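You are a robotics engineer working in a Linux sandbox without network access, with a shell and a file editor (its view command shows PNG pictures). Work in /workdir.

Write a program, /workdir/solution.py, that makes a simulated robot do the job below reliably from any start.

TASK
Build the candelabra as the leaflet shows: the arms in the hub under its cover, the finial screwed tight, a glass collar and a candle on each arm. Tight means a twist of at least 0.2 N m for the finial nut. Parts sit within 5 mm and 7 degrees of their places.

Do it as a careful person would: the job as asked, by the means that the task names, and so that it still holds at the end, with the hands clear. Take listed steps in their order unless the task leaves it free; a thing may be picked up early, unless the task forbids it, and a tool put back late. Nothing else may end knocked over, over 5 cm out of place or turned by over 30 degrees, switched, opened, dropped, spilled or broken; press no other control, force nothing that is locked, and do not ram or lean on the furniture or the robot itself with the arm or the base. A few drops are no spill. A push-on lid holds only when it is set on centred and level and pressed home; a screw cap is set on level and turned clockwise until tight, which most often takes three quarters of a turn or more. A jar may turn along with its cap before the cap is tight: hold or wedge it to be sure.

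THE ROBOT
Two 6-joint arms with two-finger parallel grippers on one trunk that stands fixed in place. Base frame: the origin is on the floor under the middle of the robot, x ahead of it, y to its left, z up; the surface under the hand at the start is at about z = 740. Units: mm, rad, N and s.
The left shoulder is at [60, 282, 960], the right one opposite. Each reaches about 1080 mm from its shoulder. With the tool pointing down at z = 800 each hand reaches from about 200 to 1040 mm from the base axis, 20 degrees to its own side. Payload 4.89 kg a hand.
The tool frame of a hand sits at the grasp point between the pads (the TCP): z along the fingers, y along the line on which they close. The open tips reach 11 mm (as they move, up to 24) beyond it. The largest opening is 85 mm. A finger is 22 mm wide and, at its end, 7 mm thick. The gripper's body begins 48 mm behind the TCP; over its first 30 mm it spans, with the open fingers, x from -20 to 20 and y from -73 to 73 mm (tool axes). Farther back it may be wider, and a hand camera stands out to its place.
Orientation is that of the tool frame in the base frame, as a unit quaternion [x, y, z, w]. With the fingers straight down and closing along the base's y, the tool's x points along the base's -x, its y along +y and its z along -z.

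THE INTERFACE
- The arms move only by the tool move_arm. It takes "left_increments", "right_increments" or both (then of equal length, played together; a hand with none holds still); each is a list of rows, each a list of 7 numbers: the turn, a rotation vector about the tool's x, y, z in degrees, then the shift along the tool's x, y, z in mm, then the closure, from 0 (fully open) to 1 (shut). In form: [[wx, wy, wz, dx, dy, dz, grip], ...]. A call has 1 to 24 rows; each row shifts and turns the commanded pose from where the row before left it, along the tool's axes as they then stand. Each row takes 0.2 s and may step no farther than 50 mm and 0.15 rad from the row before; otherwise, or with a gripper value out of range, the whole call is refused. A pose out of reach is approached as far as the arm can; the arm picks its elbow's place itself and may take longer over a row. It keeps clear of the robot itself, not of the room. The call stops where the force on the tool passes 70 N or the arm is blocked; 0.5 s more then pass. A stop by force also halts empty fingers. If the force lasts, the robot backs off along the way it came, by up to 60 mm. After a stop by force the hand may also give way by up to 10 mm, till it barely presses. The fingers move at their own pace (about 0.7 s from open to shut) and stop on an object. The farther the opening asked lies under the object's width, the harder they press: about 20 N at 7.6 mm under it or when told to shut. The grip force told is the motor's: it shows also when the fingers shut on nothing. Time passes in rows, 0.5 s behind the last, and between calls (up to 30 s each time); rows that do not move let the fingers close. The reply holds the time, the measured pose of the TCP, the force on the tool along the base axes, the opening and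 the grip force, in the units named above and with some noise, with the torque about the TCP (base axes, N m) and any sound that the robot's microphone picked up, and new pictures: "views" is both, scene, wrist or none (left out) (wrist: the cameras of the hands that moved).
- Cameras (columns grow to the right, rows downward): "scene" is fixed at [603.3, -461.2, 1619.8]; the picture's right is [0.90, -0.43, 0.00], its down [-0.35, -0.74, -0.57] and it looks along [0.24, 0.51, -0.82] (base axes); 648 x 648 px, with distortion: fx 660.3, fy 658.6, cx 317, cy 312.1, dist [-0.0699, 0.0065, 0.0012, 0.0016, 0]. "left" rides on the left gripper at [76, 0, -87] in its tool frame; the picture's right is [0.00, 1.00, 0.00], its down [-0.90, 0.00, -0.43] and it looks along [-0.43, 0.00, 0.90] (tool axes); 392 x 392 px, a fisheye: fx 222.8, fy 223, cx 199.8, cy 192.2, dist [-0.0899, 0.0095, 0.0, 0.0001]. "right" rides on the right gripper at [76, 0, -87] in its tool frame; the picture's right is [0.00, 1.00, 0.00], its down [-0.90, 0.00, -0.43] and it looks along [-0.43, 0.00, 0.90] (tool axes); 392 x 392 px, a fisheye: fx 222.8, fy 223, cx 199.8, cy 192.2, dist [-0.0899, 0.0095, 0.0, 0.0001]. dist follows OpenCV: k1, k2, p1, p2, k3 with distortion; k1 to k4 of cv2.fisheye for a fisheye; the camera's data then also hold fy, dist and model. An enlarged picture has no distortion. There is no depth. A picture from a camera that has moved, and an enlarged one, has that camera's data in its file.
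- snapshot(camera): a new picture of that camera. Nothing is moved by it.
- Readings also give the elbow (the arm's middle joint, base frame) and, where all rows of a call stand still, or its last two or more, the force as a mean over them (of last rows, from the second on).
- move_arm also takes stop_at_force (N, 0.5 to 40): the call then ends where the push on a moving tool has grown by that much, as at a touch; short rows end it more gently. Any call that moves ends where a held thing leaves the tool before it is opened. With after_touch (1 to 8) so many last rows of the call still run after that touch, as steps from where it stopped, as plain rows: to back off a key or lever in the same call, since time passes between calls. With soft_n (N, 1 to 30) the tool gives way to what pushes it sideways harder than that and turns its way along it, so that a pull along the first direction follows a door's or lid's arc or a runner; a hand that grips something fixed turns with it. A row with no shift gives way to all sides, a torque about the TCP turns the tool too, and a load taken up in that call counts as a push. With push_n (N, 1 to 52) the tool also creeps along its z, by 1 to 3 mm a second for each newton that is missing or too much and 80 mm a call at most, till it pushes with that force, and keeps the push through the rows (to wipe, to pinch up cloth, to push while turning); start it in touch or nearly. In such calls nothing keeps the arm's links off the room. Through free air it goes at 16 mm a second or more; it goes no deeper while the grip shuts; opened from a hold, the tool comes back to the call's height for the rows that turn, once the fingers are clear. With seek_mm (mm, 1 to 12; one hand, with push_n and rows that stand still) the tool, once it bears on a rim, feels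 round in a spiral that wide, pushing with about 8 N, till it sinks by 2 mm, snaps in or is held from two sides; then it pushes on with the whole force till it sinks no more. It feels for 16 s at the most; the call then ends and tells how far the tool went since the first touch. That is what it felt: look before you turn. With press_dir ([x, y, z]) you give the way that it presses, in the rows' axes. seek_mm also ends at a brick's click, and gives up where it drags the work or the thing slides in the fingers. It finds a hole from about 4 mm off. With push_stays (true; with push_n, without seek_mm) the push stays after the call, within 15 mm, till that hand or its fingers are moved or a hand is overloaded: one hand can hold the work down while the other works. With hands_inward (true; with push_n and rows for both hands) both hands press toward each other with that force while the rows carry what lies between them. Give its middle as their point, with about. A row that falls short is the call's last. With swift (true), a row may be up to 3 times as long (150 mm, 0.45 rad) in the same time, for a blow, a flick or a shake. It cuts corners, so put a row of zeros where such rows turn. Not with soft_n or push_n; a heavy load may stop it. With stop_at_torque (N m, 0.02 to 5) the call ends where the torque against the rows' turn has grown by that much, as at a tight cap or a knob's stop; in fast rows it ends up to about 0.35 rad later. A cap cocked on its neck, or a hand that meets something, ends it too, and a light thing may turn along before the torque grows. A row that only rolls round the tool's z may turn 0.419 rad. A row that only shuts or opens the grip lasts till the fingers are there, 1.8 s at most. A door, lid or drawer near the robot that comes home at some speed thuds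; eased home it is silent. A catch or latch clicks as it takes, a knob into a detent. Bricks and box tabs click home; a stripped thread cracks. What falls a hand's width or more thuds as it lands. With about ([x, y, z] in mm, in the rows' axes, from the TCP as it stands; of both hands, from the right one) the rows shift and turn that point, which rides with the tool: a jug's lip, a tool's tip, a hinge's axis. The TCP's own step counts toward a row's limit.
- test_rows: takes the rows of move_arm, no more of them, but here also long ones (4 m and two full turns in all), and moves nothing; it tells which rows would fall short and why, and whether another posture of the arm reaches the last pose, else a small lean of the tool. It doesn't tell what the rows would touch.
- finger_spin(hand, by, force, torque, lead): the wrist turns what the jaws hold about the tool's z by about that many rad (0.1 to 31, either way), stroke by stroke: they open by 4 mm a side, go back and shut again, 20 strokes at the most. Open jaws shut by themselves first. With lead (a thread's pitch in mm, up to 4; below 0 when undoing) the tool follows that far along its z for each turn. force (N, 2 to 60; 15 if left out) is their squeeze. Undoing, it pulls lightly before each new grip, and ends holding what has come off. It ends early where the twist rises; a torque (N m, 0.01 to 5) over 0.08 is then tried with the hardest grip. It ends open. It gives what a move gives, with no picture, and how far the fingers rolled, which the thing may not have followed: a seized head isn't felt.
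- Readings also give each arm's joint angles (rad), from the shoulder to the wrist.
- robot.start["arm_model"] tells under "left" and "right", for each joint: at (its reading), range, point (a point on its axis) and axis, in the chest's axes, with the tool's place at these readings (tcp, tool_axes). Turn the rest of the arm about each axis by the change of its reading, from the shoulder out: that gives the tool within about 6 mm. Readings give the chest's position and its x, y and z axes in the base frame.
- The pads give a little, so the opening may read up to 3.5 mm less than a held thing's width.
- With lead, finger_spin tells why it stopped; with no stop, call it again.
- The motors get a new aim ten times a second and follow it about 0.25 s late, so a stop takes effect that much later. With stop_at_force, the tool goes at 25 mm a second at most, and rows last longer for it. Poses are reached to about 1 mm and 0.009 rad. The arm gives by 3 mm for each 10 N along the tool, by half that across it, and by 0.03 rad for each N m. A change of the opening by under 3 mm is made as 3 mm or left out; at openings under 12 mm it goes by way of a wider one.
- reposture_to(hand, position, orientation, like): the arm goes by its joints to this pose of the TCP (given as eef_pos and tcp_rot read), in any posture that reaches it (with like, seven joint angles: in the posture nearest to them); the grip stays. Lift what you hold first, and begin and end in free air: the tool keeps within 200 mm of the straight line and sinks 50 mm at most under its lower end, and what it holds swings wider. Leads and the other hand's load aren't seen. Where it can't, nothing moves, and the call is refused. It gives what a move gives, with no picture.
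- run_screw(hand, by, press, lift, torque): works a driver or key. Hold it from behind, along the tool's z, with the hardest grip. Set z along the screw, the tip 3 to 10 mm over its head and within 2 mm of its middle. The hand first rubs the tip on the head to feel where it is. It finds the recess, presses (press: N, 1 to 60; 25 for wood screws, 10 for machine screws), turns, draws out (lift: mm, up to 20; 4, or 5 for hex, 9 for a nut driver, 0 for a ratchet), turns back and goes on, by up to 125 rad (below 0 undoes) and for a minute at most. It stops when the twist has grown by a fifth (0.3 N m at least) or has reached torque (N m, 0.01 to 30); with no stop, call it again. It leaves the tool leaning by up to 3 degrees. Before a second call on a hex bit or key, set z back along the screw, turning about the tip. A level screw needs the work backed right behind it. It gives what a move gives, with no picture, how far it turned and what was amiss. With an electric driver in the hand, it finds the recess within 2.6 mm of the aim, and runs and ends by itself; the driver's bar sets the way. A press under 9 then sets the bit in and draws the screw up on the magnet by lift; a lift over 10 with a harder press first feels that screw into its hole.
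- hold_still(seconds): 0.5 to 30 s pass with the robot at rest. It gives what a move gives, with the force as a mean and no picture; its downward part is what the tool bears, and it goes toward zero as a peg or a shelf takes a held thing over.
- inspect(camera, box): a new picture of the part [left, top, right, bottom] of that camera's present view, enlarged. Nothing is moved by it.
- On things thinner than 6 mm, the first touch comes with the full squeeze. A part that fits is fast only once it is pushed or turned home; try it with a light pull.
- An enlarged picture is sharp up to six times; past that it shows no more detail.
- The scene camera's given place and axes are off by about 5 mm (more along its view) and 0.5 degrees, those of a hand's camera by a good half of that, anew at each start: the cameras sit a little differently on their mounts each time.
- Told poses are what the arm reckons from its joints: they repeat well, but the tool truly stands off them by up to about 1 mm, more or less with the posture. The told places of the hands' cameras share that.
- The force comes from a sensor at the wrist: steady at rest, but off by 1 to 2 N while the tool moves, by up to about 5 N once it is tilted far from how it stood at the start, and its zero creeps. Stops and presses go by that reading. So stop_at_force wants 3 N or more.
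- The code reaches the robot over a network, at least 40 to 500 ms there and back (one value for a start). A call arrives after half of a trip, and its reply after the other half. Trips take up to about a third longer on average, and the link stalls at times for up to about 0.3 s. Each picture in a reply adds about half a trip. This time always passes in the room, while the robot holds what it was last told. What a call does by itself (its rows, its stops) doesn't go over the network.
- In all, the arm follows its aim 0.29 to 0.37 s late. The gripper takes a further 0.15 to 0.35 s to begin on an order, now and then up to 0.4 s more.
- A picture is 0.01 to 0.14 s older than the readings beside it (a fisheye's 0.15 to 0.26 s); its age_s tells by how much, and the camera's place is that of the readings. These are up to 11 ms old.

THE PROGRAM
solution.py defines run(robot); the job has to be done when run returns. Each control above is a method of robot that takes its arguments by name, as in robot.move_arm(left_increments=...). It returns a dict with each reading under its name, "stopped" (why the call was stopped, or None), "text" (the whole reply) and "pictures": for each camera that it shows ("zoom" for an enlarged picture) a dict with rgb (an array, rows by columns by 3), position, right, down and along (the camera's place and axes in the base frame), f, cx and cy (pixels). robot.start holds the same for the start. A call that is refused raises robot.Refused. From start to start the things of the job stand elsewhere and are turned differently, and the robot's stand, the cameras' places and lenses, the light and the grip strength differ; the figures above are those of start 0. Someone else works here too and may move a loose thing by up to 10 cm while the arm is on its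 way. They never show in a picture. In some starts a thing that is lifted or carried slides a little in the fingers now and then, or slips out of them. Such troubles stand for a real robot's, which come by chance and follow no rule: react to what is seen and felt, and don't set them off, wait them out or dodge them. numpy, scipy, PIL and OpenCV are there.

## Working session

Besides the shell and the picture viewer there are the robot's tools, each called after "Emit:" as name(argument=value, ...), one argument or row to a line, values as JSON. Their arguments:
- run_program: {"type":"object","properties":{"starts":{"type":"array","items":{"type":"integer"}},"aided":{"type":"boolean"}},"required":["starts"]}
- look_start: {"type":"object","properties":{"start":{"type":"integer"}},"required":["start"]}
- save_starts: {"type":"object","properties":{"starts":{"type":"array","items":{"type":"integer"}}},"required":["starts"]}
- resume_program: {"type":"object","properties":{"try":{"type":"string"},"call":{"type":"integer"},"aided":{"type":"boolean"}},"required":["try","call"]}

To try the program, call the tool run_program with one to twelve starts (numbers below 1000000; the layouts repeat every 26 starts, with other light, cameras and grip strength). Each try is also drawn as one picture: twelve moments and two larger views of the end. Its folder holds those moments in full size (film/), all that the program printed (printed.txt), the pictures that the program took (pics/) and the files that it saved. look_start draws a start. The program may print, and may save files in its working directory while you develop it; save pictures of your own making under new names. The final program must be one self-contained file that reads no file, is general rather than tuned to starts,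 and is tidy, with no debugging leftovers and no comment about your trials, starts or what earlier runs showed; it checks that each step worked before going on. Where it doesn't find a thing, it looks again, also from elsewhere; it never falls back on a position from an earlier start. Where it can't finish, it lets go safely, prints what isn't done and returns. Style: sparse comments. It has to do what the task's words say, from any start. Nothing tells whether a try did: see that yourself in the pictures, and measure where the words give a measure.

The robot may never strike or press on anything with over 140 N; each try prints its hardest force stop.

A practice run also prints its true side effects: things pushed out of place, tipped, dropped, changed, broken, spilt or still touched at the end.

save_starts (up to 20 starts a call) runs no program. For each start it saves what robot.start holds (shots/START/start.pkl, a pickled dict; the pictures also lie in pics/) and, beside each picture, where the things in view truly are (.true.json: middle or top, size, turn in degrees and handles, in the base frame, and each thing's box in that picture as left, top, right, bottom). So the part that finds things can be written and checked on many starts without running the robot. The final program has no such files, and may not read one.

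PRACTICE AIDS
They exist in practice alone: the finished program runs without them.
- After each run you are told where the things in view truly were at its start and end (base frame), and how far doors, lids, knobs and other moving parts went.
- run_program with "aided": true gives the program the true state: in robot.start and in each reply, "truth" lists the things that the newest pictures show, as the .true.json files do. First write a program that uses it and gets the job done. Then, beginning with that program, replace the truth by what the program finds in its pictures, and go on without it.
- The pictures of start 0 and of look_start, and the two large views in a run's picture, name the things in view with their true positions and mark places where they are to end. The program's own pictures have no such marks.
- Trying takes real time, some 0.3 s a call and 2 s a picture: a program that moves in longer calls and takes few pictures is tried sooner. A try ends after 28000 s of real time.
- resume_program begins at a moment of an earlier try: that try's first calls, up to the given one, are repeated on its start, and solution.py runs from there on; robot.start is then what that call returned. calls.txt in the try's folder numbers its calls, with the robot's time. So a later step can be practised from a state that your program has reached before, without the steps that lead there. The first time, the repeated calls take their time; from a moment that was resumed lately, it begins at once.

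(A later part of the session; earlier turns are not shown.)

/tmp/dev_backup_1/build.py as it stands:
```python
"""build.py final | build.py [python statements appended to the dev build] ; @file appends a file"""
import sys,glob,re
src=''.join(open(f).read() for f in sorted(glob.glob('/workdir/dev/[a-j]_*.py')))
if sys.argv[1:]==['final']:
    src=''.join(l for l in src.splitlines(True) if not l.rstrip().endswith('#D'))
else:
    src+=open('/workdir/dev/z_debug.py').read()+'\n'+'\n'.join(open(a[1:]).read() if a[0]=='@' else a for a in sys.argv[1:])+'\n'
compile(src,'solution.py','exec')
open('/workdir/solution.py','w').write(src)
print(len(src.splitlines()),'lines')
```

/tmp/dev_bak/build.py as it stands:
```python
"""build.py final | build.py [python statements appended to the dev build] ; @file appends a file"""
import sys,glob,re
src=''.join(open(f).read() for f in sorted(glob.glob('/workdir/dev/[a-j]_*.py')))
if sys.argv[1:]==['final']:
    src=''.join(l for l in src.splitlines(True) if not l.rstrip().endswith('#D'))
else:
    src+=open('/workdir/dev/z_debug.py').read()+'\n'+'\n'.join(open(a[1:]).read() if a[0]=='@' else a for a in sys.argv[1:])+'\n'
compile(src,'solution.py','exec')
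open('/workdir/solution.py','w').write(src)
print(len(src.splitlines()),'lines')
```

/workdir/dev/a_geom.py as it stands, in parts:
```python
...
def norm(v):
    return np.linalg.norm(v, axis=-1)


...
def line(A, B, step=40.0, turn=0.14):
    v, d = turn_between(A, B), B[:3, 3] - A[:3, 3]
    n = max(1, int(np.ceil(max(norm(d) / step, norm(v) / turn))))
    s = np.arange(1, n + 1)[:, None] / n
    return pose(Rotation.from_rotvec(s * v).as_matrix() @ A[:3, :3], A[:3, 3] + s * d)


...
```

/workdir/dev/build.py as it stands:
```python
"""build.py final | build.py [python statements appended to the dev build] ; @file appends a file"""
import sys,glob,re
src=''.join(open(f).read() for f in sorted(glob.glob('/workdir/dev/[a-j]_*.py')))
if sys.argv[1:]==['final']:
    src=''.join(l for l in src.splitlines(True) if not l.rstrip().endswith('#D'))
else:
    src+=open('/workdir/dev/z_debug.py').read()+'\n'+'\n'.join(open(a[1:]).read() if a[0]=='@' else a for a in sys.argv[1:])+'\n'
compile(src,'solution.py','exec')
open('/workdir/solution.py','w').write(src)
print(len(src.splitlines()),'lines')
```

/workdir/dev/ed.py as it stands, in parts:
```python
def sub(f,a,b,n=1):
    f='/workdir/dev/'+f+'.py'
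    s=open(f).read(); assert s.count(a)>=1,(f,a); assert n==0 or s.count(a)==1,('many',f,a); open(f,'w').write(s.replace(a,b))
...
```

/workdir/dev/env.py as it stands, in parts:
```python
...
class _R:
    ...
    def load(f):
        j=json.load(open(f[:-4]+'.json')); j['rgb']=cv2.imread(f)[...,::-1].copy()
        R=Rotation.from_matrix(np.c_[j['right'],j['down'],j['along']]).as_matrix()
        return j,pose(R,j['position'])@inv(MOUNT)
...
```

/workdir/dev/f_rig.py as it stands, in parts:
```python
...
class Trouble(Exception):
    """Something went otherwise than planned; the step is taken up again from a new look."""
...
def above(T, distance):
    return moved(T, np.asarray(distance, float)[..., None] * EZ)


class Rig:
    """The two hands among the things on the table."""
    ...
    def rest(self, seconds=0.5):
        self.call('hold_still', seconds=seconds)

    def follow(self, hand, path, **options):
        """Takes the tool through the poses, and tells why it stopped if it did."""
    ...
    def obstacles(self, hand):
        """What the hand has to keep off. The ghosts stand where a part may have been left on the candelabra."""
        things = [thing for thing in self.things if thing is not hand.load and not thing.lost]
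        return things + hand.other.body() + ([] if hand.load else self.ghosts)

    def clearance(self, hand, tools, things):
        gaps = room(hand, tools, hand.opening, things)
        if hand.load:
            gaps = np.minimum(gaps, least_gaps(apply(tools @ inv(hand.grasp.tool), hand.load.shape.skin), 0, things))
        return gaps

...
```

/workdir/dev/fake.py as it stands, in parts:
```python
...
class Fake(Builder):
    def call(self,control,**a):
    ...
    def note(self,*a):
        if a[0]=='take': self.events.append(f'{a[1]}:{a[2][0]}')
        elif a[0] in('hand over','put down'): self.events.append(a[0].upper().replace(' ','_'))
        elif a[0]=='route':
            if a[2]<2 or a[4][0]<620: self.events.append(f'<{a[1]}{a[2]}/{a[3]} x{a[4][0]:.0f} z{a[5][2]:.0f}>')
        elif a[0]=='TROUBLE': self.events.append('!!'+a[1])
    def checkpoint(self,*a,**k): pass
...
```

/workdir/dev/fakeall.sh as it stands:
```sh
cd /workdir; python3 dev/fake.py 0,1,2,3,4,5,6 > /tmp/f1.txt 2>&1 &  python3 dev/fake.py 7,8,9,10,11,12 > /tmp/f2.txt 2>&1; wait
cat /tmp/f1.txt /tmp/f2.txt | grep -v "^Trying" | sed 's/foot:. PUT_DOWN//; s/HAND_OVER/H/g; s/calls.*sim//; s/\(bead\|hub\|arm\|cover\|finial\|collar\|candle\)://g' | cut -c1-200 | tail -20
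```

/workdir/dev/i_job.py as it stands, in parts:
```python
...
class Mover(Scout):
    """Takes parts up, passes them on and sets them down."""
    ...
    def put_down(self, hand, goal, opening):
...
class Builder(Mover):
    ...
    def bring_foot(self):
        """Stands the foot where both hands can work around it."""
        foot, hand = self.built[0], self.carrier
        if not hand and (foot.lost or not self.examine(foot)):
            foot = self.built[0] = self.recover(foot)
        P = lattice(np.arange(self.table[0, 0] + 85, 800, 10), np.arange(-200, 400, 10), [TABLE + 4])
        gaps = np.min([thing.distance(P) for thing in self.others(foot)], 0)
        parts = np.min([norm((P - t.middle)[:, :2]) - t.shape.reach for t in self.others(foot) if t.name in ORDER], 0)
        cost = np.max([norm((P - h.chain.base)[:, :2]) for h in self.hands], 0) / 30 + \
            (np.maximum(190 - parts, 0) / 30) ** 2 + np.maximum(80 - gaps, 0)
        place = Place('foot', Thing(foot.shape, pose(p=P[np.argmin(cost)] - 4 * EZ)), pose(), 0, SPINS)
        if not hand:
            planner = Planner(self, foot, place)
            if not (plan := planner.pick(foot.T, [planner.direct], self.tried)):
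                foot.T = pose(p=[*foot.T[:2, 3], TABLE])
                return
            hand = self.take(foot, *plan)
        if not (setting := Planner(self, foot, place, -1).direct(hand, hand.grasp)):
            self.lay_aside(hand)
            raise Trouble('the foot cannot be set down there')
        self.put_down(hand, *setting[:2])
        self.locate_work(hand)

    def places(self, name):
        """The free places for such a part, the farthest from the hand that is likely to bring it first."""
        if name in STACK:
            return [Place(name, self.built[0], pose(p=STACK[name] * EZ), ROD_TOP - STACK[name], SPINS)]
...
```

```bash
cd /workdir; cat dev/ed.py; python3 - <<'E'
import sys; sys.path.insert(0,'dev')
from ed import *
sub('i_job',"""            raise Trouble('the foot cannot be set down there')
        self.put_down(hand, *setting[:2])
""","""            raise Trouble('the foot cannot be set down there')
        low_way = line(hand.T, above(setting[0] @ hand.grasp.tool, 25), 5, 0.05)
        self.note('low way', self.clearance(hand, low_way, self.obstacles(hand)).min())  #D
        if self.clearance(hand, low_way, self.obstacles(hand)).min() > 10:
            self.follow(hand, low_way, stop_at_force=8)
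        self.put_down(hand, *setting[:2])
""")
E
cat > dev/exp10.py <<'E'
_chance = np.random.default_rng(int(time.time() * 1000) % 100000)
_take0, _follow0, _armed = Mover.take, Rig.follow, []
def _take(self, thing, *a):
    hand = _take0(self, thing, *a)
    odds = {'foot': 0.6, 'arm': 0.3, 'finial': 0.35, 'candle': 0.25}.get(thing.name, 0.2)
    _armed[:] = [_chance.uniform(30, 200)] if _chance.random() < odds * (0.5 if len(self.tried) > 1 else 1) else []
    return hand
def _follow(self, hand, path, **options):
    if _armed and hand.load:
        gone = np.cumsum(norm(np.diff(np.r_[hand.T[None], path][:, :3, 3], axis=0)))
        k = min(np.searchsorted(gone, _armed.pop()) + 1, max(len(path) // 2, 1))
        _follow0(self, hand, path[:k], **options)
        self.note('DROP', hand.load.name, hand.load.middle)
        row = lambda g: self.call('move_arm', **{hand.name + '_increments': [[0, 0, 0, 0, 0, 0, g]]})
        row(float(np.clip(1 - (hand.opening + 14) / 85, 0, 1))); self.rest(1.0); row(1.0)
        self.note('DROP failed', hand.opening)
        path = path[k:] if len(path) > k else path[-1:]
    return _follow0(self, hand, path, **options)
Mover.take, Rig.follow = _take, _follow
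E
sed -i "s/elif a\[0\]=='TROUBLE'/elif a[0]=='low way': self.events.append(f'low{a[1]:.0f}')\n        elif a[0]=='TROUBLE'/" dev/fake.py; sh dev/fakeall.sh; sed -n '/^def line/,/^$/p' dev/a_geom.py
```

```text
def sub(f,a,b,n=1):
    f='/workdir/dev/'+f+'.py'
    s=open(f).read(); assert s.count(a)>=1,(f,a); assert n==0 or s.count(a)==1,('many',f,a); open(f,'w').write(s.replace(a,b))
def block(f,start,end,new):
    p='/workdir/dev/'+f+'.py'; s=open(p).read(); a=s.index(start); b=s.index(end,a+1) if end else len(s)
    open(p,'w').write(s[:a]+new+s[b:])
0 ok 14 14s  678 foot:l low17 PUT_DOWN l l l l H l H r r H l r r r r r
1 ok 14 18s  708 foot:l low18 PUT_DOWN l l l l l H r r H r r r l r r
2 ok 14 23s  735 foot:l low20 PUT_DOWN l H l l l H l H r r H l r r r r r
3 ok 14 20s  712 foot:l low17 PUT_DOWN l l l l H l H l r H l r r r r r
4 ok 14 18s  751 foot:l low20 PUT_DOWN l l l H l H l H r r H l r r r r r
5 ok 14 24s  789 foot:r low17 PUT_DOWN l H l l H l H l H r r H <finial1/2 x671 z965> r r r r r r
6 ok 14 13s  660 foot:l low21 PUT_DOWN l l l l l <arm1/2 x654 z958> l r H l r r r r l
7 ok 14 13s  635 foot:l low20 PUT_DOWN l l l l l r r H r r r r r r
8 ok 14 34s  733 foot:l low16 PUT_DOWN l l l l H l H r r H r r r r r r
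9 ok 14 15s  663 foot:l low21 PUT_DOWN l l l l l H <arm2/2 x611 z948> r r H r r r r r r
10 ok 14 20s  665 foot:l low18 PUT_DOWN l l l l l H r r H r r r r r r
11 ok 14 16s  659 foot:l low16 PUT_DOWN l l l l l r r H l r r r r r
12 ok 14 16s  708 foot:l low20 PUT_DOWN l l l l H l H r r H r r r r r r
def line(A, B, step=40.0, turn=0.14):
    v, d = turn_between(A, B), B[:3, 3] - A[:3, 3]
    n = max(1, int(np.ceil(max(norm(d) / step, norm(v) / turn))))
    s = np.arange(1, n + 1)[:, None] / n
    return pose(Rotation.from_rotvec(s * v).as_matrix() @ A[:3, :3], A[:3, 3] + s * d)
```

```bash
cd /workdir; python3 dev/build.py "MAX_TROUBLES=25" @dev/exp10.py
```

```text
2323 lines
```

Emit:
run_program(
  starts=[78,79,80,81,82,83,84,85,86,87,88,89],
  aided=true,
)

```text
start 78: the program ran to its end; ended at 908 s after 364 calls; force stops 0; side effects: none; picture: runs/031_start78/film.png
truly, at the start (base frame, mm): candelabra foot middle [866.0, 149.0, 821.0], turned -130.0 degrees; glass bead middle [736.0, 297.0, 771.0], turned -71.0 degrees; hub cover middle [657.0, -151.0, 756.0], turned 37.0 degrees; arm hub middle [893.0, 303.0, 769.0], turned -147.0 degrees; candelabra arm middle [628.0, 431.0, 756.0], turned 120.0 degrees; glass collar middle [769.0, -82.0, 758.0], turned 180.0 degrees; short candle middle [873.0, -89.0, 795.0], turned -80.0 degrees; candelabra arm middle [786.0, 451.0, 784.0], turned -91.0 degrees; glass collar middle [823.0, -183.0, 758.0], turned -94.0 degrees; short candle middle [886.0, -163.0, 795.0], turned -80.0 degrees; candelabra arm middle [940.0, 435.0, 755.0], turned -75.0 degrees; glass collar middle [818.0, -261.0, 758.0], turned -80.0 degrees; short candle middle [900.0, -237.0, 795.0], turned -80.0 degrees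; finial nut middle [727.0, -262.0, 761.0], turned 56.0 degrees; parts board middle [785.0, 399.0, 754.0], turned -91.0 degrees; parts board middle [803.0, -178.0, 752.0], turned -80.0 degrees
truly, at the end (base frame, mm): candelabra foot middle [685.0, 100.0, 821.0], turned -128.0 degrees; glass bead middle [685.0, 101.0, 803.0], turned -86.0 degrees; hub cover middle [657.0, -151.0, 756.0], turned 37.0 degrees; arm hub middle [685.0, 101.0, 847.0], turned 152.0 degrees; candelabra arm middle [650.0, 157.0, 860.0], turned 122.0 degrees; glass collar middle [769.0, -82.0, 758.0], turned 180.0 degrees; short candle middle [873.0, -89.0, 795.0], turned -80.0 degrees; candelabra arm middle [751.0, 103.0, 860.0], turned 1.0 degrees; glass collar middle [823.0, -183.0, 758.0], turned -94.0 degrees; short candle middle [886.0, -163.0, 795.0], turned -80.0 degrees; candelabra arm middle [965.0, 460.0, 753.0], turned -28.0 degrees; glass collar middle [818.0, -261.0, 758.0], turned -80.0 degrees; short candle middle [900.0, -237.0, 795.0], turned -80.0 degrees; finial nut middle [727.0, -262.0, 761.0], turned 56.0 degrees; parts board middle [785.0, 399.0, 754.0], turned -91.0 degrees
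Trying again, as the arm slipped out of the fingers.
Trying again, as the arm slipped out of the fingers.
Trying again, as no arm can be grasped.
Trying again, as no arm can be grasped.
Trying again, as no arm can be grasped.
Trying again, as no arm can be grasped.
Trying again, as no arm can be grasped.
Trying again, as no arm can be grasped.
Trying again, as no arm can be grasped.
Trying again, as no arm can be grasped.
GAVE UP 5 no arm can be grasped

start 79: the program ran to its end; ended at 1406 s after 683 calls; force stops 0; side effects: none; picture: runs/031_start79/film.png
truly, at the start (base frame, mm): candelabra foot middle [886.0, 91.0, 821.0], turned 177.0 degrees; glass bead middle [653.0, 580.0, 763.0], turned -90.0 degrees; hub cover middle [732.0, -266.0, 759.0], turned 47.0 degrees; arm hub middle [650.0, 285.0, 765.0], turned -71.0 degrees; candelabra arm middle [669.0, 447.0, 756.0], turned -126.0 degrees; glass collar middle [964.0, -273.0, 750.0], turned -117.0 degrees; short candle middle [895.0, -80.0, 795.0], turned -90.0 degrees; candelabra arm middle [796.0, 454.0, 784.0], turned -90.0 degrees; glass collar middle [819.0, -139.0, 758.0], turned 47.0 degrees; short candle middle [895.0, -155.0, 795.0], turned -90.0 degrees; candelabra arm middle [913.0, 307.0, 777.0], turned 84.0 degrees; glass collar middle [810.0, -240.0, 758.0], turned -90.0 degrees; short candle middle [895.0, -230.0, 795.0], turned -90.0 degrees; finial nut middle [832.0, -64.0, 761.0], turned -126.0 degrees; parts board middle [795.0, 403.0, 754.0], turned -90.0 degrees; parts board middle [810.0, -155.0, 752.0], turned -90.0 degrees
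truly, at the end (base frame, mm): candelabra foot middle [687.0, 71.0, 821.0], turned 161.0 degrees; glass bead middle [687.0, 71.0, 803.0], turned -120.0 degrees; hub cover middle [687.0, 70.0, 878.0], turned 77.0 degrees; arm hub middle [687.0, 71.0, 847.0], turned -91.0 degrees; candelabra arm middle [654.0, 14.0, 861.0], turned -121.0 degrees; glass collar middle [636.0, -15.0, 874.0], turned -120.0 degrees; short candle middle [788.0, 68.0, 917.0], turned -96.0 degrees; candelabra arm middle [753.0, 69.0, 861.0], turned -1.0 degrees; glass collar middle [639.0, 157.0, 874.0], turned 77.0 degrees; short candle middle [638.0, 158.0, 917.0], turned -61.0 degrees; candelabra arm middle [655.0, 128.0, 861.0], turned 119.0 degrees; glass collar middle [787.0, 68.0, 874.0], turned -120.0 degrees; short candle middle [636.0, -16.0, 917.0], turned -77.0 degrees; finial nut middle [687.0, 71.0, 910.0], turned -56.0 degrees; parts board middle [795.0, 403.0, 754.0], turned -90.0 degrees
Trying again, as the hub slipped out of the fingers.
Trying again, as the fingers did not close well on the finial.
Trying again, as the collar slipped out of the fingers.
Trying again, as the collar slipped out of the fingers.
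Trying again, as the candle slipped out of the fingers.
BUILT 14 1821s

start 80: the program ran to its end; ended at 1547 s after 726 calls; force stops 0; side effects: none; picture: runs/031_start80/film.png
truly, at the start (base frame, mm): candelabra foot middle [873.0, 99.0, 821.0], turned -35.0 degrees; glass bead middle [642.0, 343.0, 764.0], turned 89.0 degrees; hub cover middle [697.0, -198.0, 759.0], turned -61.0 degrees; arm hub middle [838.0, 306.0, 769.0], turned 140.0 degrees; candelabra arm middle [728.0, 539.0, 756.0], turned 139.0 degrees; glass collar middle [782.0, -58.0, 758.0], turned -8.0 degrees; short candle middle [905.0, -105.0, 795.0], turned -94.0 degrees; candelabra arm middle [795.0, 435.0, 761.0], turned 65.0 degrees; glass collar middle [816.0, -174.0, 758.0], turned -94.0 degrees; short candle middle [901.0, -179.0, 795.0], turned -94.0 degrees; candelabra arm middle [939.0, 481.0, 777.0], turned -179.0 degrees; glass collar middle [788.0, -253.0, 758.0], turned -78.0 degrees; short candle middle [896.0, -254.0, 795.0], turned -94.0 degrees; finial nut middle [698.0, -273.0, 761.0], turned 127.0 degrees; parts board middle [816.0, -174.0, 752.0], turned -94.0 degrees
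truly, at the end (base frame, mm): candelabra foot middle [685.0, 133.0, 821.0], turned -42.0 degrees; glass bead middle [684.0, 133.0, 803.0], turned -111.0 degrees; hub cover middle [685.0, 132.0, 878.0], turned -47.0 degrees; arm hub middle [685.0, 133.0, 847.0], turned 155.0 degrees; candelabra arm middle [647.0, 186.0, 861.0], turned 125.0 degrees; glass collar middle [785.0, 142.0, 874.0], turned 12.0 degrees; short candle middle [627.0, 214.0, 917.0], turned -58.0 degrees; candelabra arm middle [657.0, 73.0, 861.0], turned -115.0 degrees; glass collar middle [643.0, 42.0, 874.0], turned -74.0 degrees; short candle middle [786.0, 141.0, 917.0], turned -87.0 degrees; candelabra arm middle [751.0, 139.0, 861.0], turned 5.0 degrees; glass collar middle [627.0, 214.0, 874.0], turned 1.0 degrees; short candle middle [911.0, -143.0, 757.0], turned 54.0 degrees; finial nut middle [685.0, 133.0, 910.0], turned -140.0 degrees; parts board middle [819.0, 413.0, 754.0], turned -87.0 degrees
Trying again, as the foot is not where it was.
Trying again, as the bead slipped out of the fingers.
Trying again, as the arm slipped out of the fingers.
Trying again, as the candle slipped out of the fingers.
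Trying again, as no candle can be grasped.
Trying again, as no candle can be grasped.
Trying again, as no candle can be grasped.
Trying again, as no candle can be grasped.
Trying again, as no candle can be grasped.
Trying again, as no candle can be grasped.
Trying again, as no candle can be grasped.
Trying again, as no candle can be grasped.
Trying again, as no candle can be grasped.
Trying again, as no candle can be grasped.
GAVE UP 13 no candle can be grasped

start 81: the program ran to its end; ended at 1572 s after 664 calls; force stops 0; side effects: none; picture: runs/031_start81/film.png
truly, at the start (base frame, mm): candelabra foot middle [881.0, 223.0, 821.0], turned -162.0 degrees; glass bead middle [654.0, 409.0, 764.0], turned -73.0 degrees; hub cover middle [702.0, -6.0, 759.0], turned -130.0 degrees; arm hub middle [852.0, 380.0, 766.0], turned 29.0 degrees; candelabra arm middle [688.0, 624.0, 756.0], turned -138.0 degrees; glass collar middle [713.0, -176.0, 758.0], turned -8.0 degrees; short candle middle [892.0, 7.0, 795.0], turned -94.0 degrees; candelabra arm middle [828.0, 552.0, 783.0], turned 47.0 degrees; glass collar middle [827.0, -57.0, 758.0], turned -23.0 degrees; short candle middle [887.0, -68.0, 795.0], turned -94.0 degrees; candelabra arm middle [891.0, 505.0, 761.0], turned -38.0 degrees; glass collar middle [797.0, -147.0, 758.0], turned -94.0 degrees; short candle middle [882.0, -143.0, 795.0], turned -94.0 degrees; finial nut middle [848.0, 48.0, 761.0], turned 28.0 degrees; parts board middle [802.0, -63.0, 752.0], turned -94.0 degrees
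truly, at the end (base frame, mm): candelabra foot middle [686.0, 199.0, 821.0], turned -147.0 degrees; glass bead middle [686.0, 199.0, 803.0], turned -33.0 degrees; hub cover middle [686.0, 199.0, 878.0], turned -112.0 degrees; arm hub middle [686.0, 199.0, 847.0], turned 35.0 degrees; candelabra arm middle [648.0, 253.0, 861.0], turned 126.0 degrees; glass collar middle [785.0, 208.0, 874.0], turned 10.0 degrees; short candle middle [642.0, 108.0, 917.0], turned -86.0 degrees; candelabra arm middle [752.0, 205.0, 861.0], turned 5.0 degrees; glass collar middle [643.0, 109.0, 874.0], turned -4.0 degrees; short candle middle [627.0, 281.0, 917.0], turned -13.0 degrees; candelabra arm middle [658.0, 139.0, 861.0], turned -116.0 degrees; glass collar middle [628.0, 280.0, 874.0], turned -104.0 degrees; short candle middle [786.0, 208.0, 917.0], turned -129.0 degrees; finial nut middle [686.0, 199.0, 910.0], turned -154.0 degrees; parts board middle [828.0, 517.0, 754.0], turned -99.0 degrees
Trying again, as the arm slipped out of the fingers.
Trying again, as the arm slipped out of the fingers.
Trying again, as the cover slipped out of the fingers.
Trying again, as the cover slipped out of the fingers.
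BUILT 14 1874s

start 82: the program ran to its end; ended at 1419 s after 632 calls; force stops 0; side effects: none; picture: runs/031_start82/film.png
truly, at the start (base frame, mm): candelabra foot middle [832.0, 142.0, 821.0], turned -40.0 degrees; glass bead middle [721.0, 303.0, 771.0], turned 17.0 degrees; hub cover middle [678.0, -96.0, 759.0], turned 124.0 degrees; arm hub middle [918.0, 343.0, 769.0], turned -43.0 degrees; candelabra arm middle [684.0, 540.0, 762.0], turned -103.0 degrees; glass collar middle [785.0, -26.0, 758.0], turned 20.0 degrees; short candle middle [877.0, -62.0, 795.0], turned -84.0 degrees; candelabra arm middle [857.0, 442.0, 769.0], turned -113.0 degrees; glass collar middle [810.0, -158.0, 758.0], turned 0.0 degrees; short candle middle [884.0, -136.0, 795.0], turned -84.0 degrees; candelabra arm middle [979.0, 459.0, 753.0], turned 122.0 degrees; glass collar middle [786.0, -255.0, 758.0], turned -158.0 degrees; short candle middle [891.0, -211.0, 795.0], turned -84.0 degrees; finial nut middle [957.0, -271.0, 753.0], turned 58.0 degrees; parts board middle [799.0, -145.0, 752.0], turned -84.0 degrees; parts board middle [801.0, 402.0, 754.0], turned -89.0 degrees
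truly, at the end (base frame, mm): candelabra foot middle [685.0, 130.0, 821.0], turned -25.0 degrees; glass bead middle [685.0, 130.0, 803.0], turned 2.0 degrees; hub cover middle [685.0, 130.0, 878.0], turned 139.0 degrees; arm hub middle [685.0, 130.0, 847.0], turned -88.0 degrees; candelabra arm middle [751.0, 132.0, 861.0], turned 2.0 degrees; glass collar middle [784.0, 133.0, 874.0], turned 38.0 degrees; short candle middle [786.0, 134.0, 917.0], turned -73.0 degrees; candelabra arm middle [650.0, 186.0, 861.0], turned 122.0 degrees; glass collar middle [638.0, 42.0, 874.0], turned 17.0 degrees; short candle middle [632.0, 216.0, 917.0], turned -43.0 degrees; candelabra arm middle [654.0, 72.0, 861.0], turned -118.0 degrees; glass collar middle [632.0, 215.0, 874.0], turned -37.0 degrees; short candle middle [820.0, -208.0, 756.0], turned -9.0 degrees; finial nut middle [685.0, 130.0, 910.0], turned -144.0 degrees; parts board middle [801.0, 402.0, 754.0], turned -89.0 degrees
Trying again, as the arm slipped out of the fingers.
Trying again, as the candle slipped out of the fingers.
Trying again, as no candle can be grasped.
Trying again, as no candle can be grasped.
Trying again, as no candle can be grasped.
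Trying again, as no candle can be grasped.
Trying again, as no candle can be grasped.
Trying again, as no candle can be grasped.
Trying again, as no candle can be grasped.
Trying again, as no candle can be grasped.
Trying again, as no candle can be grasped.
GAVE UP 13 no candle can be grasped

start 83: the program ran to its end; ended at 5965 s after 2122 calls; force stops 0; side effects: none; picture: runs/031_start83/film.png
truly, at the start (base frame, mm): candelabra foot middle [848.0, -100.0, 821.0], turned 140.0 degrees; glass bead middle [665.0, 108.0, 763.0], turned -25.0 degrees; hub cover middle [656.0, -390.0, 755.0], turned -40.0 degrees; arm hub middle [660.0, 322.0, 761.0], turned 180.0 degrees; candelabra arm middle [1001.0, 269.0, 753.0], turned -120.0 degrees; glass collar middle [808.0, -246.0, 758.0], turned -172.0 degrees; short candle middle [891.0, -271.0, 795.0], turned -92.0 degrees; candelabra arm middle [810.0, 301.0, 770.0], turned -128.0 degrees; glass collar middle [804.0, -343.0, 758.0], turned -92.0 degrees; short candle middle [889.0, -346.0, 795.0], turned -92.0 degrees; candelabra arm middle [793.0, 196.0, 761.0], turned -100.0 degrees; glass collar middle [781.0, -436.0, 758.0], turned 30.0 degrees; short candle middle [886.0, -421.0, 795.0], turned -92.0 degrees; finial nut middle [956.0, -245.0, 753.0], turned -113.0 degrees; parts board middle [804.0, -343.0, 752.0], turned -92.0 degrees
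truly, at the end (base frame, mm): candelabra foot middle [683.0, -91.0, 821.0], turned 131.0 degrees; glass bead middle [683.0, -91.0, 803.0], turned -40.0 degrees; hub cover middle [656.0, -390.0, 755.0], turned -40.0 degrees; arm hub middle [683.0, -91.0, 847.0], turned 151.0 degrees; candelabra arm middle [1118.0, 251.0, 753.0], turned -120.0 degrees; glass collar middle [808.0, -246.0, 758.0], turned -172.0 degrees; short candle middle [891.0, -271.0, 795.0], turned -92.0 degrees; candelabra arm middle [649.0, -34.0, 860.0], turned 121.0 degrees; glass collar middle [804.0, -343.0, 758.0], turned -92.0 degrees; short candle middle [889.0, -346.0, 795.0], turned -92.0 degrees; candelabra arm middle [749.0, -89.0, 861.0], turned 1.0 degrees; glass collar middle [781.0, -436.0, 758.0], turned 30.0 degrees; short candle middle [886.0, -421.0, 795.0], turned -92.0 degrees; parts board middle [804.0, -343.0, 752.0], turned -92.0 degrees
Trying again, as the hub slipped out of the fingers.
Trying again, as the arm slipped out of the fingers.
Trying again, as the arm was not found again.
Trying again, as the arm was not found again.
Trying again, as the arm was not found again.
Trying again, as the arm was not found again.
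Trying again, as the arm was not found again.
Trying again, as the arm was not found again.
Trying again, as the arm was not found again.
Trying again, as the arm was not found again.
Trying again, as the arm was not found again.
GAVE UP 5 the arm was not found again

start 84: the program ran to its end; ended at 1434 s after 658 calls; force stops 0; side effects: none; picture: runs/031_start84/film.png
truly, at the start (base frame, mm): candelabra foot middle [856.0, 233.0, 821.0], turned 44.0 degrees; glass bead middle [719.0, 413.0, 771.0], turned 25.0 degrees; hub cover middle [742.0, 10.0, 759.0], turned -91.0 degrees; arm hub middle [821.0, 441.0, 769.0], turned -146.0 degrees; candelabra arm middle [703.0, 546.0, 777.0], turned -51.0 degrees; glass collar middle [684.0, -88.0, 755.0], turned 166.0 degrees; short candle middle [907.0, 22.0, 795.0], turned -91.0 degrees; candelabra arm middle [808.0, 569.0, 784.0], turned -93.0 degrees; glass collar middle [820.0, -52.0, 758.0], turned -91.0 degrees; short candle middle [905.0, -53.0, 795.0], turned -91.0 degrees; candelabra arm middle [932.0, 658.0, 772.0], turned -83.0 degrees; glass collar middle [781.0, -143.0, 758.0], turned -3.0 degrees; short candle middle [904.0, -128.0, 795.0], turned -91.0 degrees; finial nut middle [658.0, 0.0, 753.0], turned -121.0 degrees; parts board middle [820.0, -52.0, 752.0], turned -91.0 degrees; parts board middle [805.0, 518.0, 754.0], turned -93.0 degrees
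truly, at the end (base frame, mm): candelabra foot middle [684.0, 208.0, 821.0], turned 31.0 degrees; glass bead middle [684.0, 208.0, 803.0], turned 10.0 degrees; hub cover middle [684.0, 209.0, 878.0], turned -72.0 degrees; arm hub middle [683.0, 209.0, 847.0], turned 149.0 degrees; candelabra arm middle [749.0, 208.0, 861.0], turned -1.0 degrees; glass collar middle [784.0, 207.0, 874.0], turned -150.0 degrees; short candle middle [632.0, 121.0, 917.0], turned -93.0 degrees; candelabra arm middle [651.0, 266.0, 861.0], turned 120.0 degrees; glass collar middle [632.0, 122.0, 874.0], turned -76.0 degrees; short candle middle [633.0, 296.0, 917.0], turned -57.0 degrees; candelabra arm middle [650.0, 152.0, 861.0], turned -121.0 degrees; glass collar middle [634.0, 295.0, 874.0], turned 57.0 degrees; short candle middle [784.0, 207.0, 917.0], turned -136.0 degrees; finial nut middle [684.0, 208.0, 910.0], turned -72.0 degrees; parts board middle [805.0, 518.0, 754.0], turned -93.0 degrees
Trying again, as the arm slipped out of the fingers.
Trying again, as the candle slipped out of the fingers.
Trying again, as the candle slipped out of the fingers.
BUILT 14 1844s

start 85: the program ran to its end; ended at 2064 s after 808 calls; force stops 0; side effects: none; picture: runs/031_start85/film.png
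truly, at the start (base frame, mm): candelabra foot middle [861.0, 119.0, 821.0], turned 76.0 degrees; glass bead middle [752.0, 287.0, 771.0], turned -98.0 degrees; hub cover middle [678.0, -85.0, 759.0], turned 114.0 degrees; arm hub middle [841.0, 321.0, 769.0], turned -146.0 degrees; candelabra arm middle [689.0, 492.0, 777.0], turned -27.0 degrees; glass collar middle [694.0, -234.0, 758.0], turned 85.0 degrees; short candle middle [877.0, -71.0, 795.0], turned -89.0 degrees; candelabra arm middle [809.0, 453.0, 784.0], turned -90.0 degrees; glass collar middle [787.0, -138.0, 758.0], turned -168.0 degrees; short candle middle [879.0, -146.0, 795.0], turned -89.0 degrees; candelabra arm middle [914.0, 469.0, 777.0], turned -153.0 degrees; glass collar middle [787.0, -256.0, 758.0], turned -175.0 degrees; short candle middle [880.0, -221.0, 795.0], turned -89.0 degrees; finial nut middle [955.0, -88.0, 753.0], turned 164.0 degrees; parts board middle [794.0, -148.0, 752.0], turned -89.0 degrees; parts board middle [809.0, 401.0, 754.0], turned -90.0 degrees
truly, at the end (base frame, mm): candelabra foot middle [685.0, 110.0, 821.0], turned 76.0 degrees; glass bead middle [685.0, 109.0, 803.0], turned 158.0 degrees; hub cover middle [685.0, 110.0, 878.0], turned 129.0 degrees; arm hub middle [685.0, 110.0, 847.0], turned 148.0 degrees; candelabra arm middle [751.0, 108.0, 861.0], turned -1.0 degrees; glass collar middle [784.0, 107.0, 874.0], turned 159.0 degrees; short candle middle [785.0, 107.0, 917.0], turned -88.0 degrees; candelabra arm middle [654.0, 168.0, 861.0], turned 117.0 degrees; glass collar middle [633.0, 25.0, 874.0], turned -155.0 degrees; short candle middle [638.0, 200.0, 917.0], turned -70.0 degrees; candelabra arm middle [650.0, 54.0, 861.0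], turned -122.0 degrees; glass collar middle [639.0, 198.0, 874.0], turned -148.0 degrees; short candle middle [823.0, -171.0, 757.0], turned -129.0 degrees; finial nut middle [685.0, 110.0, 910.0], turned 161.0 degrees; parts board middle [809.0, 401.0, 754.0], turned -90.0 degrees
Trying again, as the foot is not where it was.
Trying again, as the bead slipped out of the fingers.
Trying again, as the finial slipped out of the fingers.
Trying again, as the finial slipped out of the fingers.
Trying again, as the finial slipped out of the fingers.
Trying again, as the candle slipped out of the fingers.
Trying again, as no candle can be grasped.
Trying again, as no candle can be grasped.
Trying again, as no candle can be grasped.
Trying again, as no candle can be grasped.
Trying again, as no candle can be grasped.
Trying again, as no candle can be grasped.
Trying again, as no candle can be grasped.
Trying again, as no candle can be grasped.
Trying again, as no candle can be grasped.
GAVE UP 13 no candle can be grasped

start 86: the program ran to its end; ended at 5881 s after 2041 calls; force stops 0; side effects: cand arm0 on the floor; picture: runs/031_start86/film.png
truly, at the start (base frame, mm): candelabra foot middle [868.0, 85.0, 821.0], turned 101.0 degrees; glass bead middle [722.0, 479.0, 771.0], turned -159.0 degrees; hub cover middle [669.0, -132.0, 756.0], turned 85.0 degrees; arm hub middle [945.0, 268.0, 766.0], turned 83.0 degrees; candelabra arm middle [650.0, 408.0, 753.0], turned -109.0 degrees; glass collar middle [659.0, -278.0, 751.0], turned 111.0 degrees; short candle middle [895.0, -130.0, 795.0], turned -90.0 degrees; candelabra arm middle [827.0, 410.0, 784.0], turned -99.0 degrees; glass collar middle [837.0, -191.0, 758.0], turned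 76.0 degrees; short candle middle [895.0, -205.0, 795.0], turned -90.0 degrees; candelabra arm middle [669.0, 287.0, 756.0], turned -139.0 degrees; glass collar middle [831.0, -288.0, 758.0], turned 10.0 degrees; short candle middle [895.0, -280.0, 795.0], turned -90.0 degrees; finial nut middle [718.0, -198.0, 761.0], turned -168.0 degrees; parts board middle [810.0, -205.0, 752.0], turned -90.0 degrees; parts board middle [819.0, 359.0, 754.0], turned -99.0 degrees
truly, at the end (base frame, mm): candelabra foot middle [688.0, 61.0, 821.0], turned 108.0 degrees; glass bead middle [688.0, 61.0, 803.0], turned 156.0 degrees; hub cover middle [669.0, -132.0, 756.0], turned 85.0 degrees; arm hub middle [688.0, 61.0, 847.0], turned 30.0 degrees; candelabra arm middle [472.0, 616.0, 13.0], turned 70.0 degrees; glass collar middle [659.0, -278.0, 751.0], turned 111.0 degrees; short candle middle [895.0, -130.0, 795.0], turned -90.0 degrees; candelabra arm middle [755.0, 61.0, 859.0], turned 0.0 degrees; glass collar middle [837.0, -191.0, 758.0], turned 76.0 degrees; short candle middle [895.0, -205.0, 795.0], turned -90.0 degrees; candelabra arm middle [669.0, 287.0, 756.0], turned -139.0 degrees; glass collar middle [831.0, -288.0, 758.0], turned 10.0 degrees; short candle middle [895.0, -280.0, 795.0], turned -90.0 degrees; finial nut middle [718.0, -198.0, 761.0], turned -168.0 degrees; parts board middle [819.0, 359.0, 754.0], turned -99.0 degrees
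Trying again, as the arm slipped out of the fingers.
Trying again, as the arm was not found again.
Trying again, as the arm was not found again.
Trying again, as the arm was not found again.
Trying again, as the arm was not found again.
Trying again, as the arm was not found again.
Trying again, as the arm was not found again.
Trying again, as the arm was not found again.
Trying again, as the arm was not found again.
Trying again, as the arm was not found again.
GAVE UP 4 the arm was not found again

start 87: the program ran to its end; ended at 2127 s after 748 calls; force stops 0; side effects: none; picture: runs/031_start87/film.png
truly, at the start (base frame, mm): candelabra foot middle [861.0, 139.0, 821.0], turned -123.0 degrees; glass bead middle [789.0, 336.0, 771.0], turned -148.0 degrees; hub cover middle [669.0, -174.0, 759.0], turned 177.0 degrees; arm hub middle [912.0, 354.0, 769.0], turned -145.0 degrees; candelabra arm middle [611.0, 343.0, 749.0], turned -35.0 degrees; glass collar middle [770.0, -95.0, 758.0], turned -78.0 degrees; short candle middle [855.0, -87.0, 795.0], turned -78.0 degrees; candelabra arm middle [810.0, 477.0, 784.0], turned -94.0 degrees; glass collar middle [788.0, -178.0, 758.0], turned -78.0 degrees; short candle middle [871.0, -160.0, 795.0], turned -78.0 degrees; candelabra arm middle [976.0, 473.0, 771.0], turned -137.0 degrees; glass collar middle [806.0, -261.0, 758.0], turned -78.0 degrees; short candle middle [887.0, -234.0, 795.0], turned -78.0 degrees; finial nut middle [731.0, -288.0, 761.0], turned -124.0 degrees; parts board middle [788.0, -178.0, 752.0], turned -78.0 degrees
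truly, at the end (base frame, mm): candelabra foot middle [690.0, 103.0, 821.0], turned -151.0 degrees; glass bead middle [690.0, 103.0, 803.0], turned -178.0 degrees; hub cover middle [689.0, 103.0, 878.0], turned -167.0 degrees; arm hub middle [690.0, 104.0, 847.0], turned 151.0 degrees; candelabra arm middle [658.0, 46.0, 861.0], turned -120.0 degrees; glass collar middle [789.0, 104.0, 874.0], turned -79.0 degrees; short candle middle [791.0, 105.0, 917.0], turned -130.0 degrees; candelabra arm middle [756.0, 104.0, 861.0], turned 1.0 degrees; glass collar middle [639.0, 189.0, 874.0], turned -46.0 degrees; short candle middle [830.0, -141.0, 765.0], turned -139.0 degrees; candelabra arm middle [656.0, 160.0, 861.0], turned 121.0 degrees; glass collar middle [641.0, 17.0, 874.0], turned -62.0 degrees; short candle middle [638.0, 190.0, 917.0], turned -33.0 degrees; finial nut middle [690.0, 103.0, 910.0], turned -22.0 degrees; parts board middle [806.0, 426.0, 754.0], turned -94.0 degrees
Trying again, as the bead slipped out of the fingers.
Trying again, as the arm is not seen in the fingers.
Trying again, as the arm is not seen in the fingers.
Trying again, as the arm slipped out of the fingers.
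Trying again, as the finial slipped out of the fingers.
Trying again, as the collar slipped out of the fingers.
Trying again, as the collar slipped out of the fingers.
Trying again, as the candle slipped out of the fingers.
Trying again, as no candle can be grasped.
Trying again, as no candle can be grasped.
Trying again, as no candle can be grasped.
Trying again, as no candle can be grasped.
Trying again, as no candle can be grasped.
Trying again, as no candle can be grasped.
Trying again, as no candle can be grasped.
Trying again, as no candle can be grasped.
Trying again, as no candle can be grasped.
Trying again, as no candle can be grasped.
GAVE UP 13 no candle can be grasped

start 88: the program ran to its end; ended at 1617 s after 712 calls; force stops 0; side effects: cand collar2 was dropped, not set down; cand cover was dropped, not set down; cand hub was dropped, not set down; picture: runs/031_start88/film.png
truly, at the start (base frame, mm): candelabra foot middle [840.0, 154.0, 821.0], turned 20.0 degrees; glass bead middle [656.0, 350.0, 763.0], turned 43.0 degrees; hub cover middle [664.0, -87.0, 756.0], turned 174.0 degrees; arm hub middle [947.0, 343.0, 766.0], turned -12.0 degrees; candelabra arm middle [728.0, 466.0, 784.0], turned -91.0 degrees; glass collar middle [942.0, -81.0, 754.0], turned -176.0 degrees; short candle middle [888.0, -92.0, 795.0], turned -87.0 degrees; candelabra arm middle [784.0, 471.0, 769.0], turned -134.0 degrees; glass collar middle [807.0, -172.0, 758.0], turned -87.0 degrees; short candle middle [892.0, -167.0, 795.0], turned -87.0 degrees; candelabra arm middle [890.0, 466.0, 784.0], turned -90.0 degrees; glass collar middle [812.0, -257.0, 758.0], turned -87.0 degrees; short candle middle [897.0, -242.0, 795.0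], turned -87.0 degrees; finial nut middle [733.0, -278.0, 761.0], turned 83.0 degrees; parts board middle [807.0, -172.0, 752.0], turned -87.0 degrees; parts board middle [810.0, 415.0, 754.0], turned -90.0 degrees
truly, at the end (base frame, mm): candelabra foot middle [685.0, 116.0, 821.0], turned 12.0 degrees; glass bead middle [685.0, 116.0, 803.0], turned 28.0 degrees; hub cover middle [685.0, 117.0, 878.0], turned -80.0 degrees; arm hub middle [685.0, 116.0, 847.0], turned -90.0 degrees; candelabra arm middle [751.0, 116.0, 861.0], turned 0.0 degrees; glass collar middle [785.0, 116.0, 874.0], turned -161.0 degrees; short candle middle [786.0, 116.0, 917.0], turned -29.0 degrees; candelabra arm middle [652.0, 59.0, 861.0], turned -120.0 degrees; glass collar middle [634.0, 202.0, 874.0], turned -45.0 degrees; short candle middle [633.0, 203.0, 917.0], turned -56.0 degrees; candelabra arm middle [651.0, 173.0, 861.0], turned 121.0 degrees; glass collar middle [635.0, 29.0, 874.0], turned -53.0 degrees; short candle middle [747.0, -162.0, 756.0], turned 121.0 degrees; finial nut middle [685.0, 116.0, 910.0], turned -57.0 degrees; parts board middle [810.0, 415.0, 754.0], turned -90.0 degrees
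Trying again, as the hub slipped out of the fingers.
Trying again, as the arm slipped out of the fingers.
Trying again, as the cover slipped out of the fingers.
Trying again, as the collar slipped out of the fingers.
Trying again, as the collar slipped out of the fingers.
Trying again, as the candle slipped out of the fingers.
Trying again, as no candle can be grasped.
Trying again, as no candle can be grasped.
Trying again, as no candle can be grasped.
Trying again, as no candle can be grasped.
Trying again, as no candle can be grasped.
Trying again, as no candle can be grasped.
Trying again, as no candle can be grasped.
Trying again, as no candle can be grasped.
Trying again, as no candle can be grasped.
GAVE UP 13 no candle can be grasped

start 89: the program ran to its end; ended at 1461 s after 622 calls; force stops 0; side effects: none; picture: runs/031_start89/film.png
truly, at the start (base frame, mm): candelabra foot middle [867.0, 89.0, 821.0], turned -117.0 degrees; glass bead middle [736.0, 300.0, 771.0], turned -99.0 degrees; hub cover middle [696.0, -25.0, 757.0], turned 115.0 degrees; arm hub middle [825.0, 332.0, 769.0], turned 80.0 degrees; candelabra arm middle [677.0, 515.0, 762.0], turned -72.0 degrees; glass collar middle [695.0, -134.0, 758.0], turned 160.0 degrees; short candle middle [907.0, -82.0, 795.0], turned -93.0 degrees; candelabra arm middle [811.0, 466.0, 784.0], turned -77.0 degrees; glass collar middle [819.0, -153.0, 758.0], turned -93.0 degrees; short candle middle [904.0, -157.0, 795.0], turned -93.0 degrees; candelabra arm middle [975.0, 432.0, 771.0], turned 180.0 degrees; glass collar middle [815.0, -238.0, 758.0], turned -93.0 degrees; short candle middle [900.0, -232.0, 795.0], turned -93.0 degrees; finial nut middle [655.0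, -255.0, 753.0], turned 113.0 degrees; parts board middle [822.0, 416.0, 754.0], turned -77.0 degrees; parts board middle [819.0, -153.0, 752.0], turned -93.0 degrees
truly, at the end (base frame, mm): candelabra foot middle [689.0, 140.0, 821.0], turned -102.0 degrees; glass bead middle [690.0, 140.0, 803.0], turned -114.0 degrees; hub cover middle [689.0, 140.0, 878.0], turned 62.0 degrees; arm hub middle [690.0, 140.0, 847.0], turned 31.0 degrees; candelabra arm middle [658.0, 82.0, 861.0], turned -119.0 degrees; glass collar middle [789.0, 143.0, 874.0], turned 173.0 degrees; short candle middle [637.0, 226.0, 917.0], turned -54.0 degrees; candelabra arm middle [756.0, 142.0, 861.0], turned 1.0 degrees; glass collar middle [642.0, 53.0, 874.0], turned -76.0 degrees; short candle middle [791.0, 142.0, 917.0], turned -76.0 degrees; candelabra arm middle [655.0, 196.0, 861.0], turned 122.0 degrees; glass collar middle [637.0, 225.0, 874.0], turned -80.0 degrees; short candle middle [924.0, -129.0, 756.0], turned -112.0 degrees; finial nut middle [689.0, 140.0, 910.0], turned -70.0 degrees; parts board middle [822.0, 416.0, 754.0], turned -77.0 degrees
Trying again, as the arm slipped out of the fingers.
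Trying again, as the finial slipped out of the fingers.
Trying again, as the candle slipped out of the fingers.
Trying again, as no candle can be grasped.
Trying again, as no candle can be grasped.
Trying again, as no candle can be grasped.
Trying again, as no candle can be grasped.
Trying again, as no candle can be grasped.
Trying again, as no candle can be grasped.
Trying again, as no candle can be grasped.
Trying again, as no candle can be grasped.
Trying again, as no candle can be grasped.
Trying again, as no candle can be grasped.
GAVE UP 13 no candle can be grasped
```

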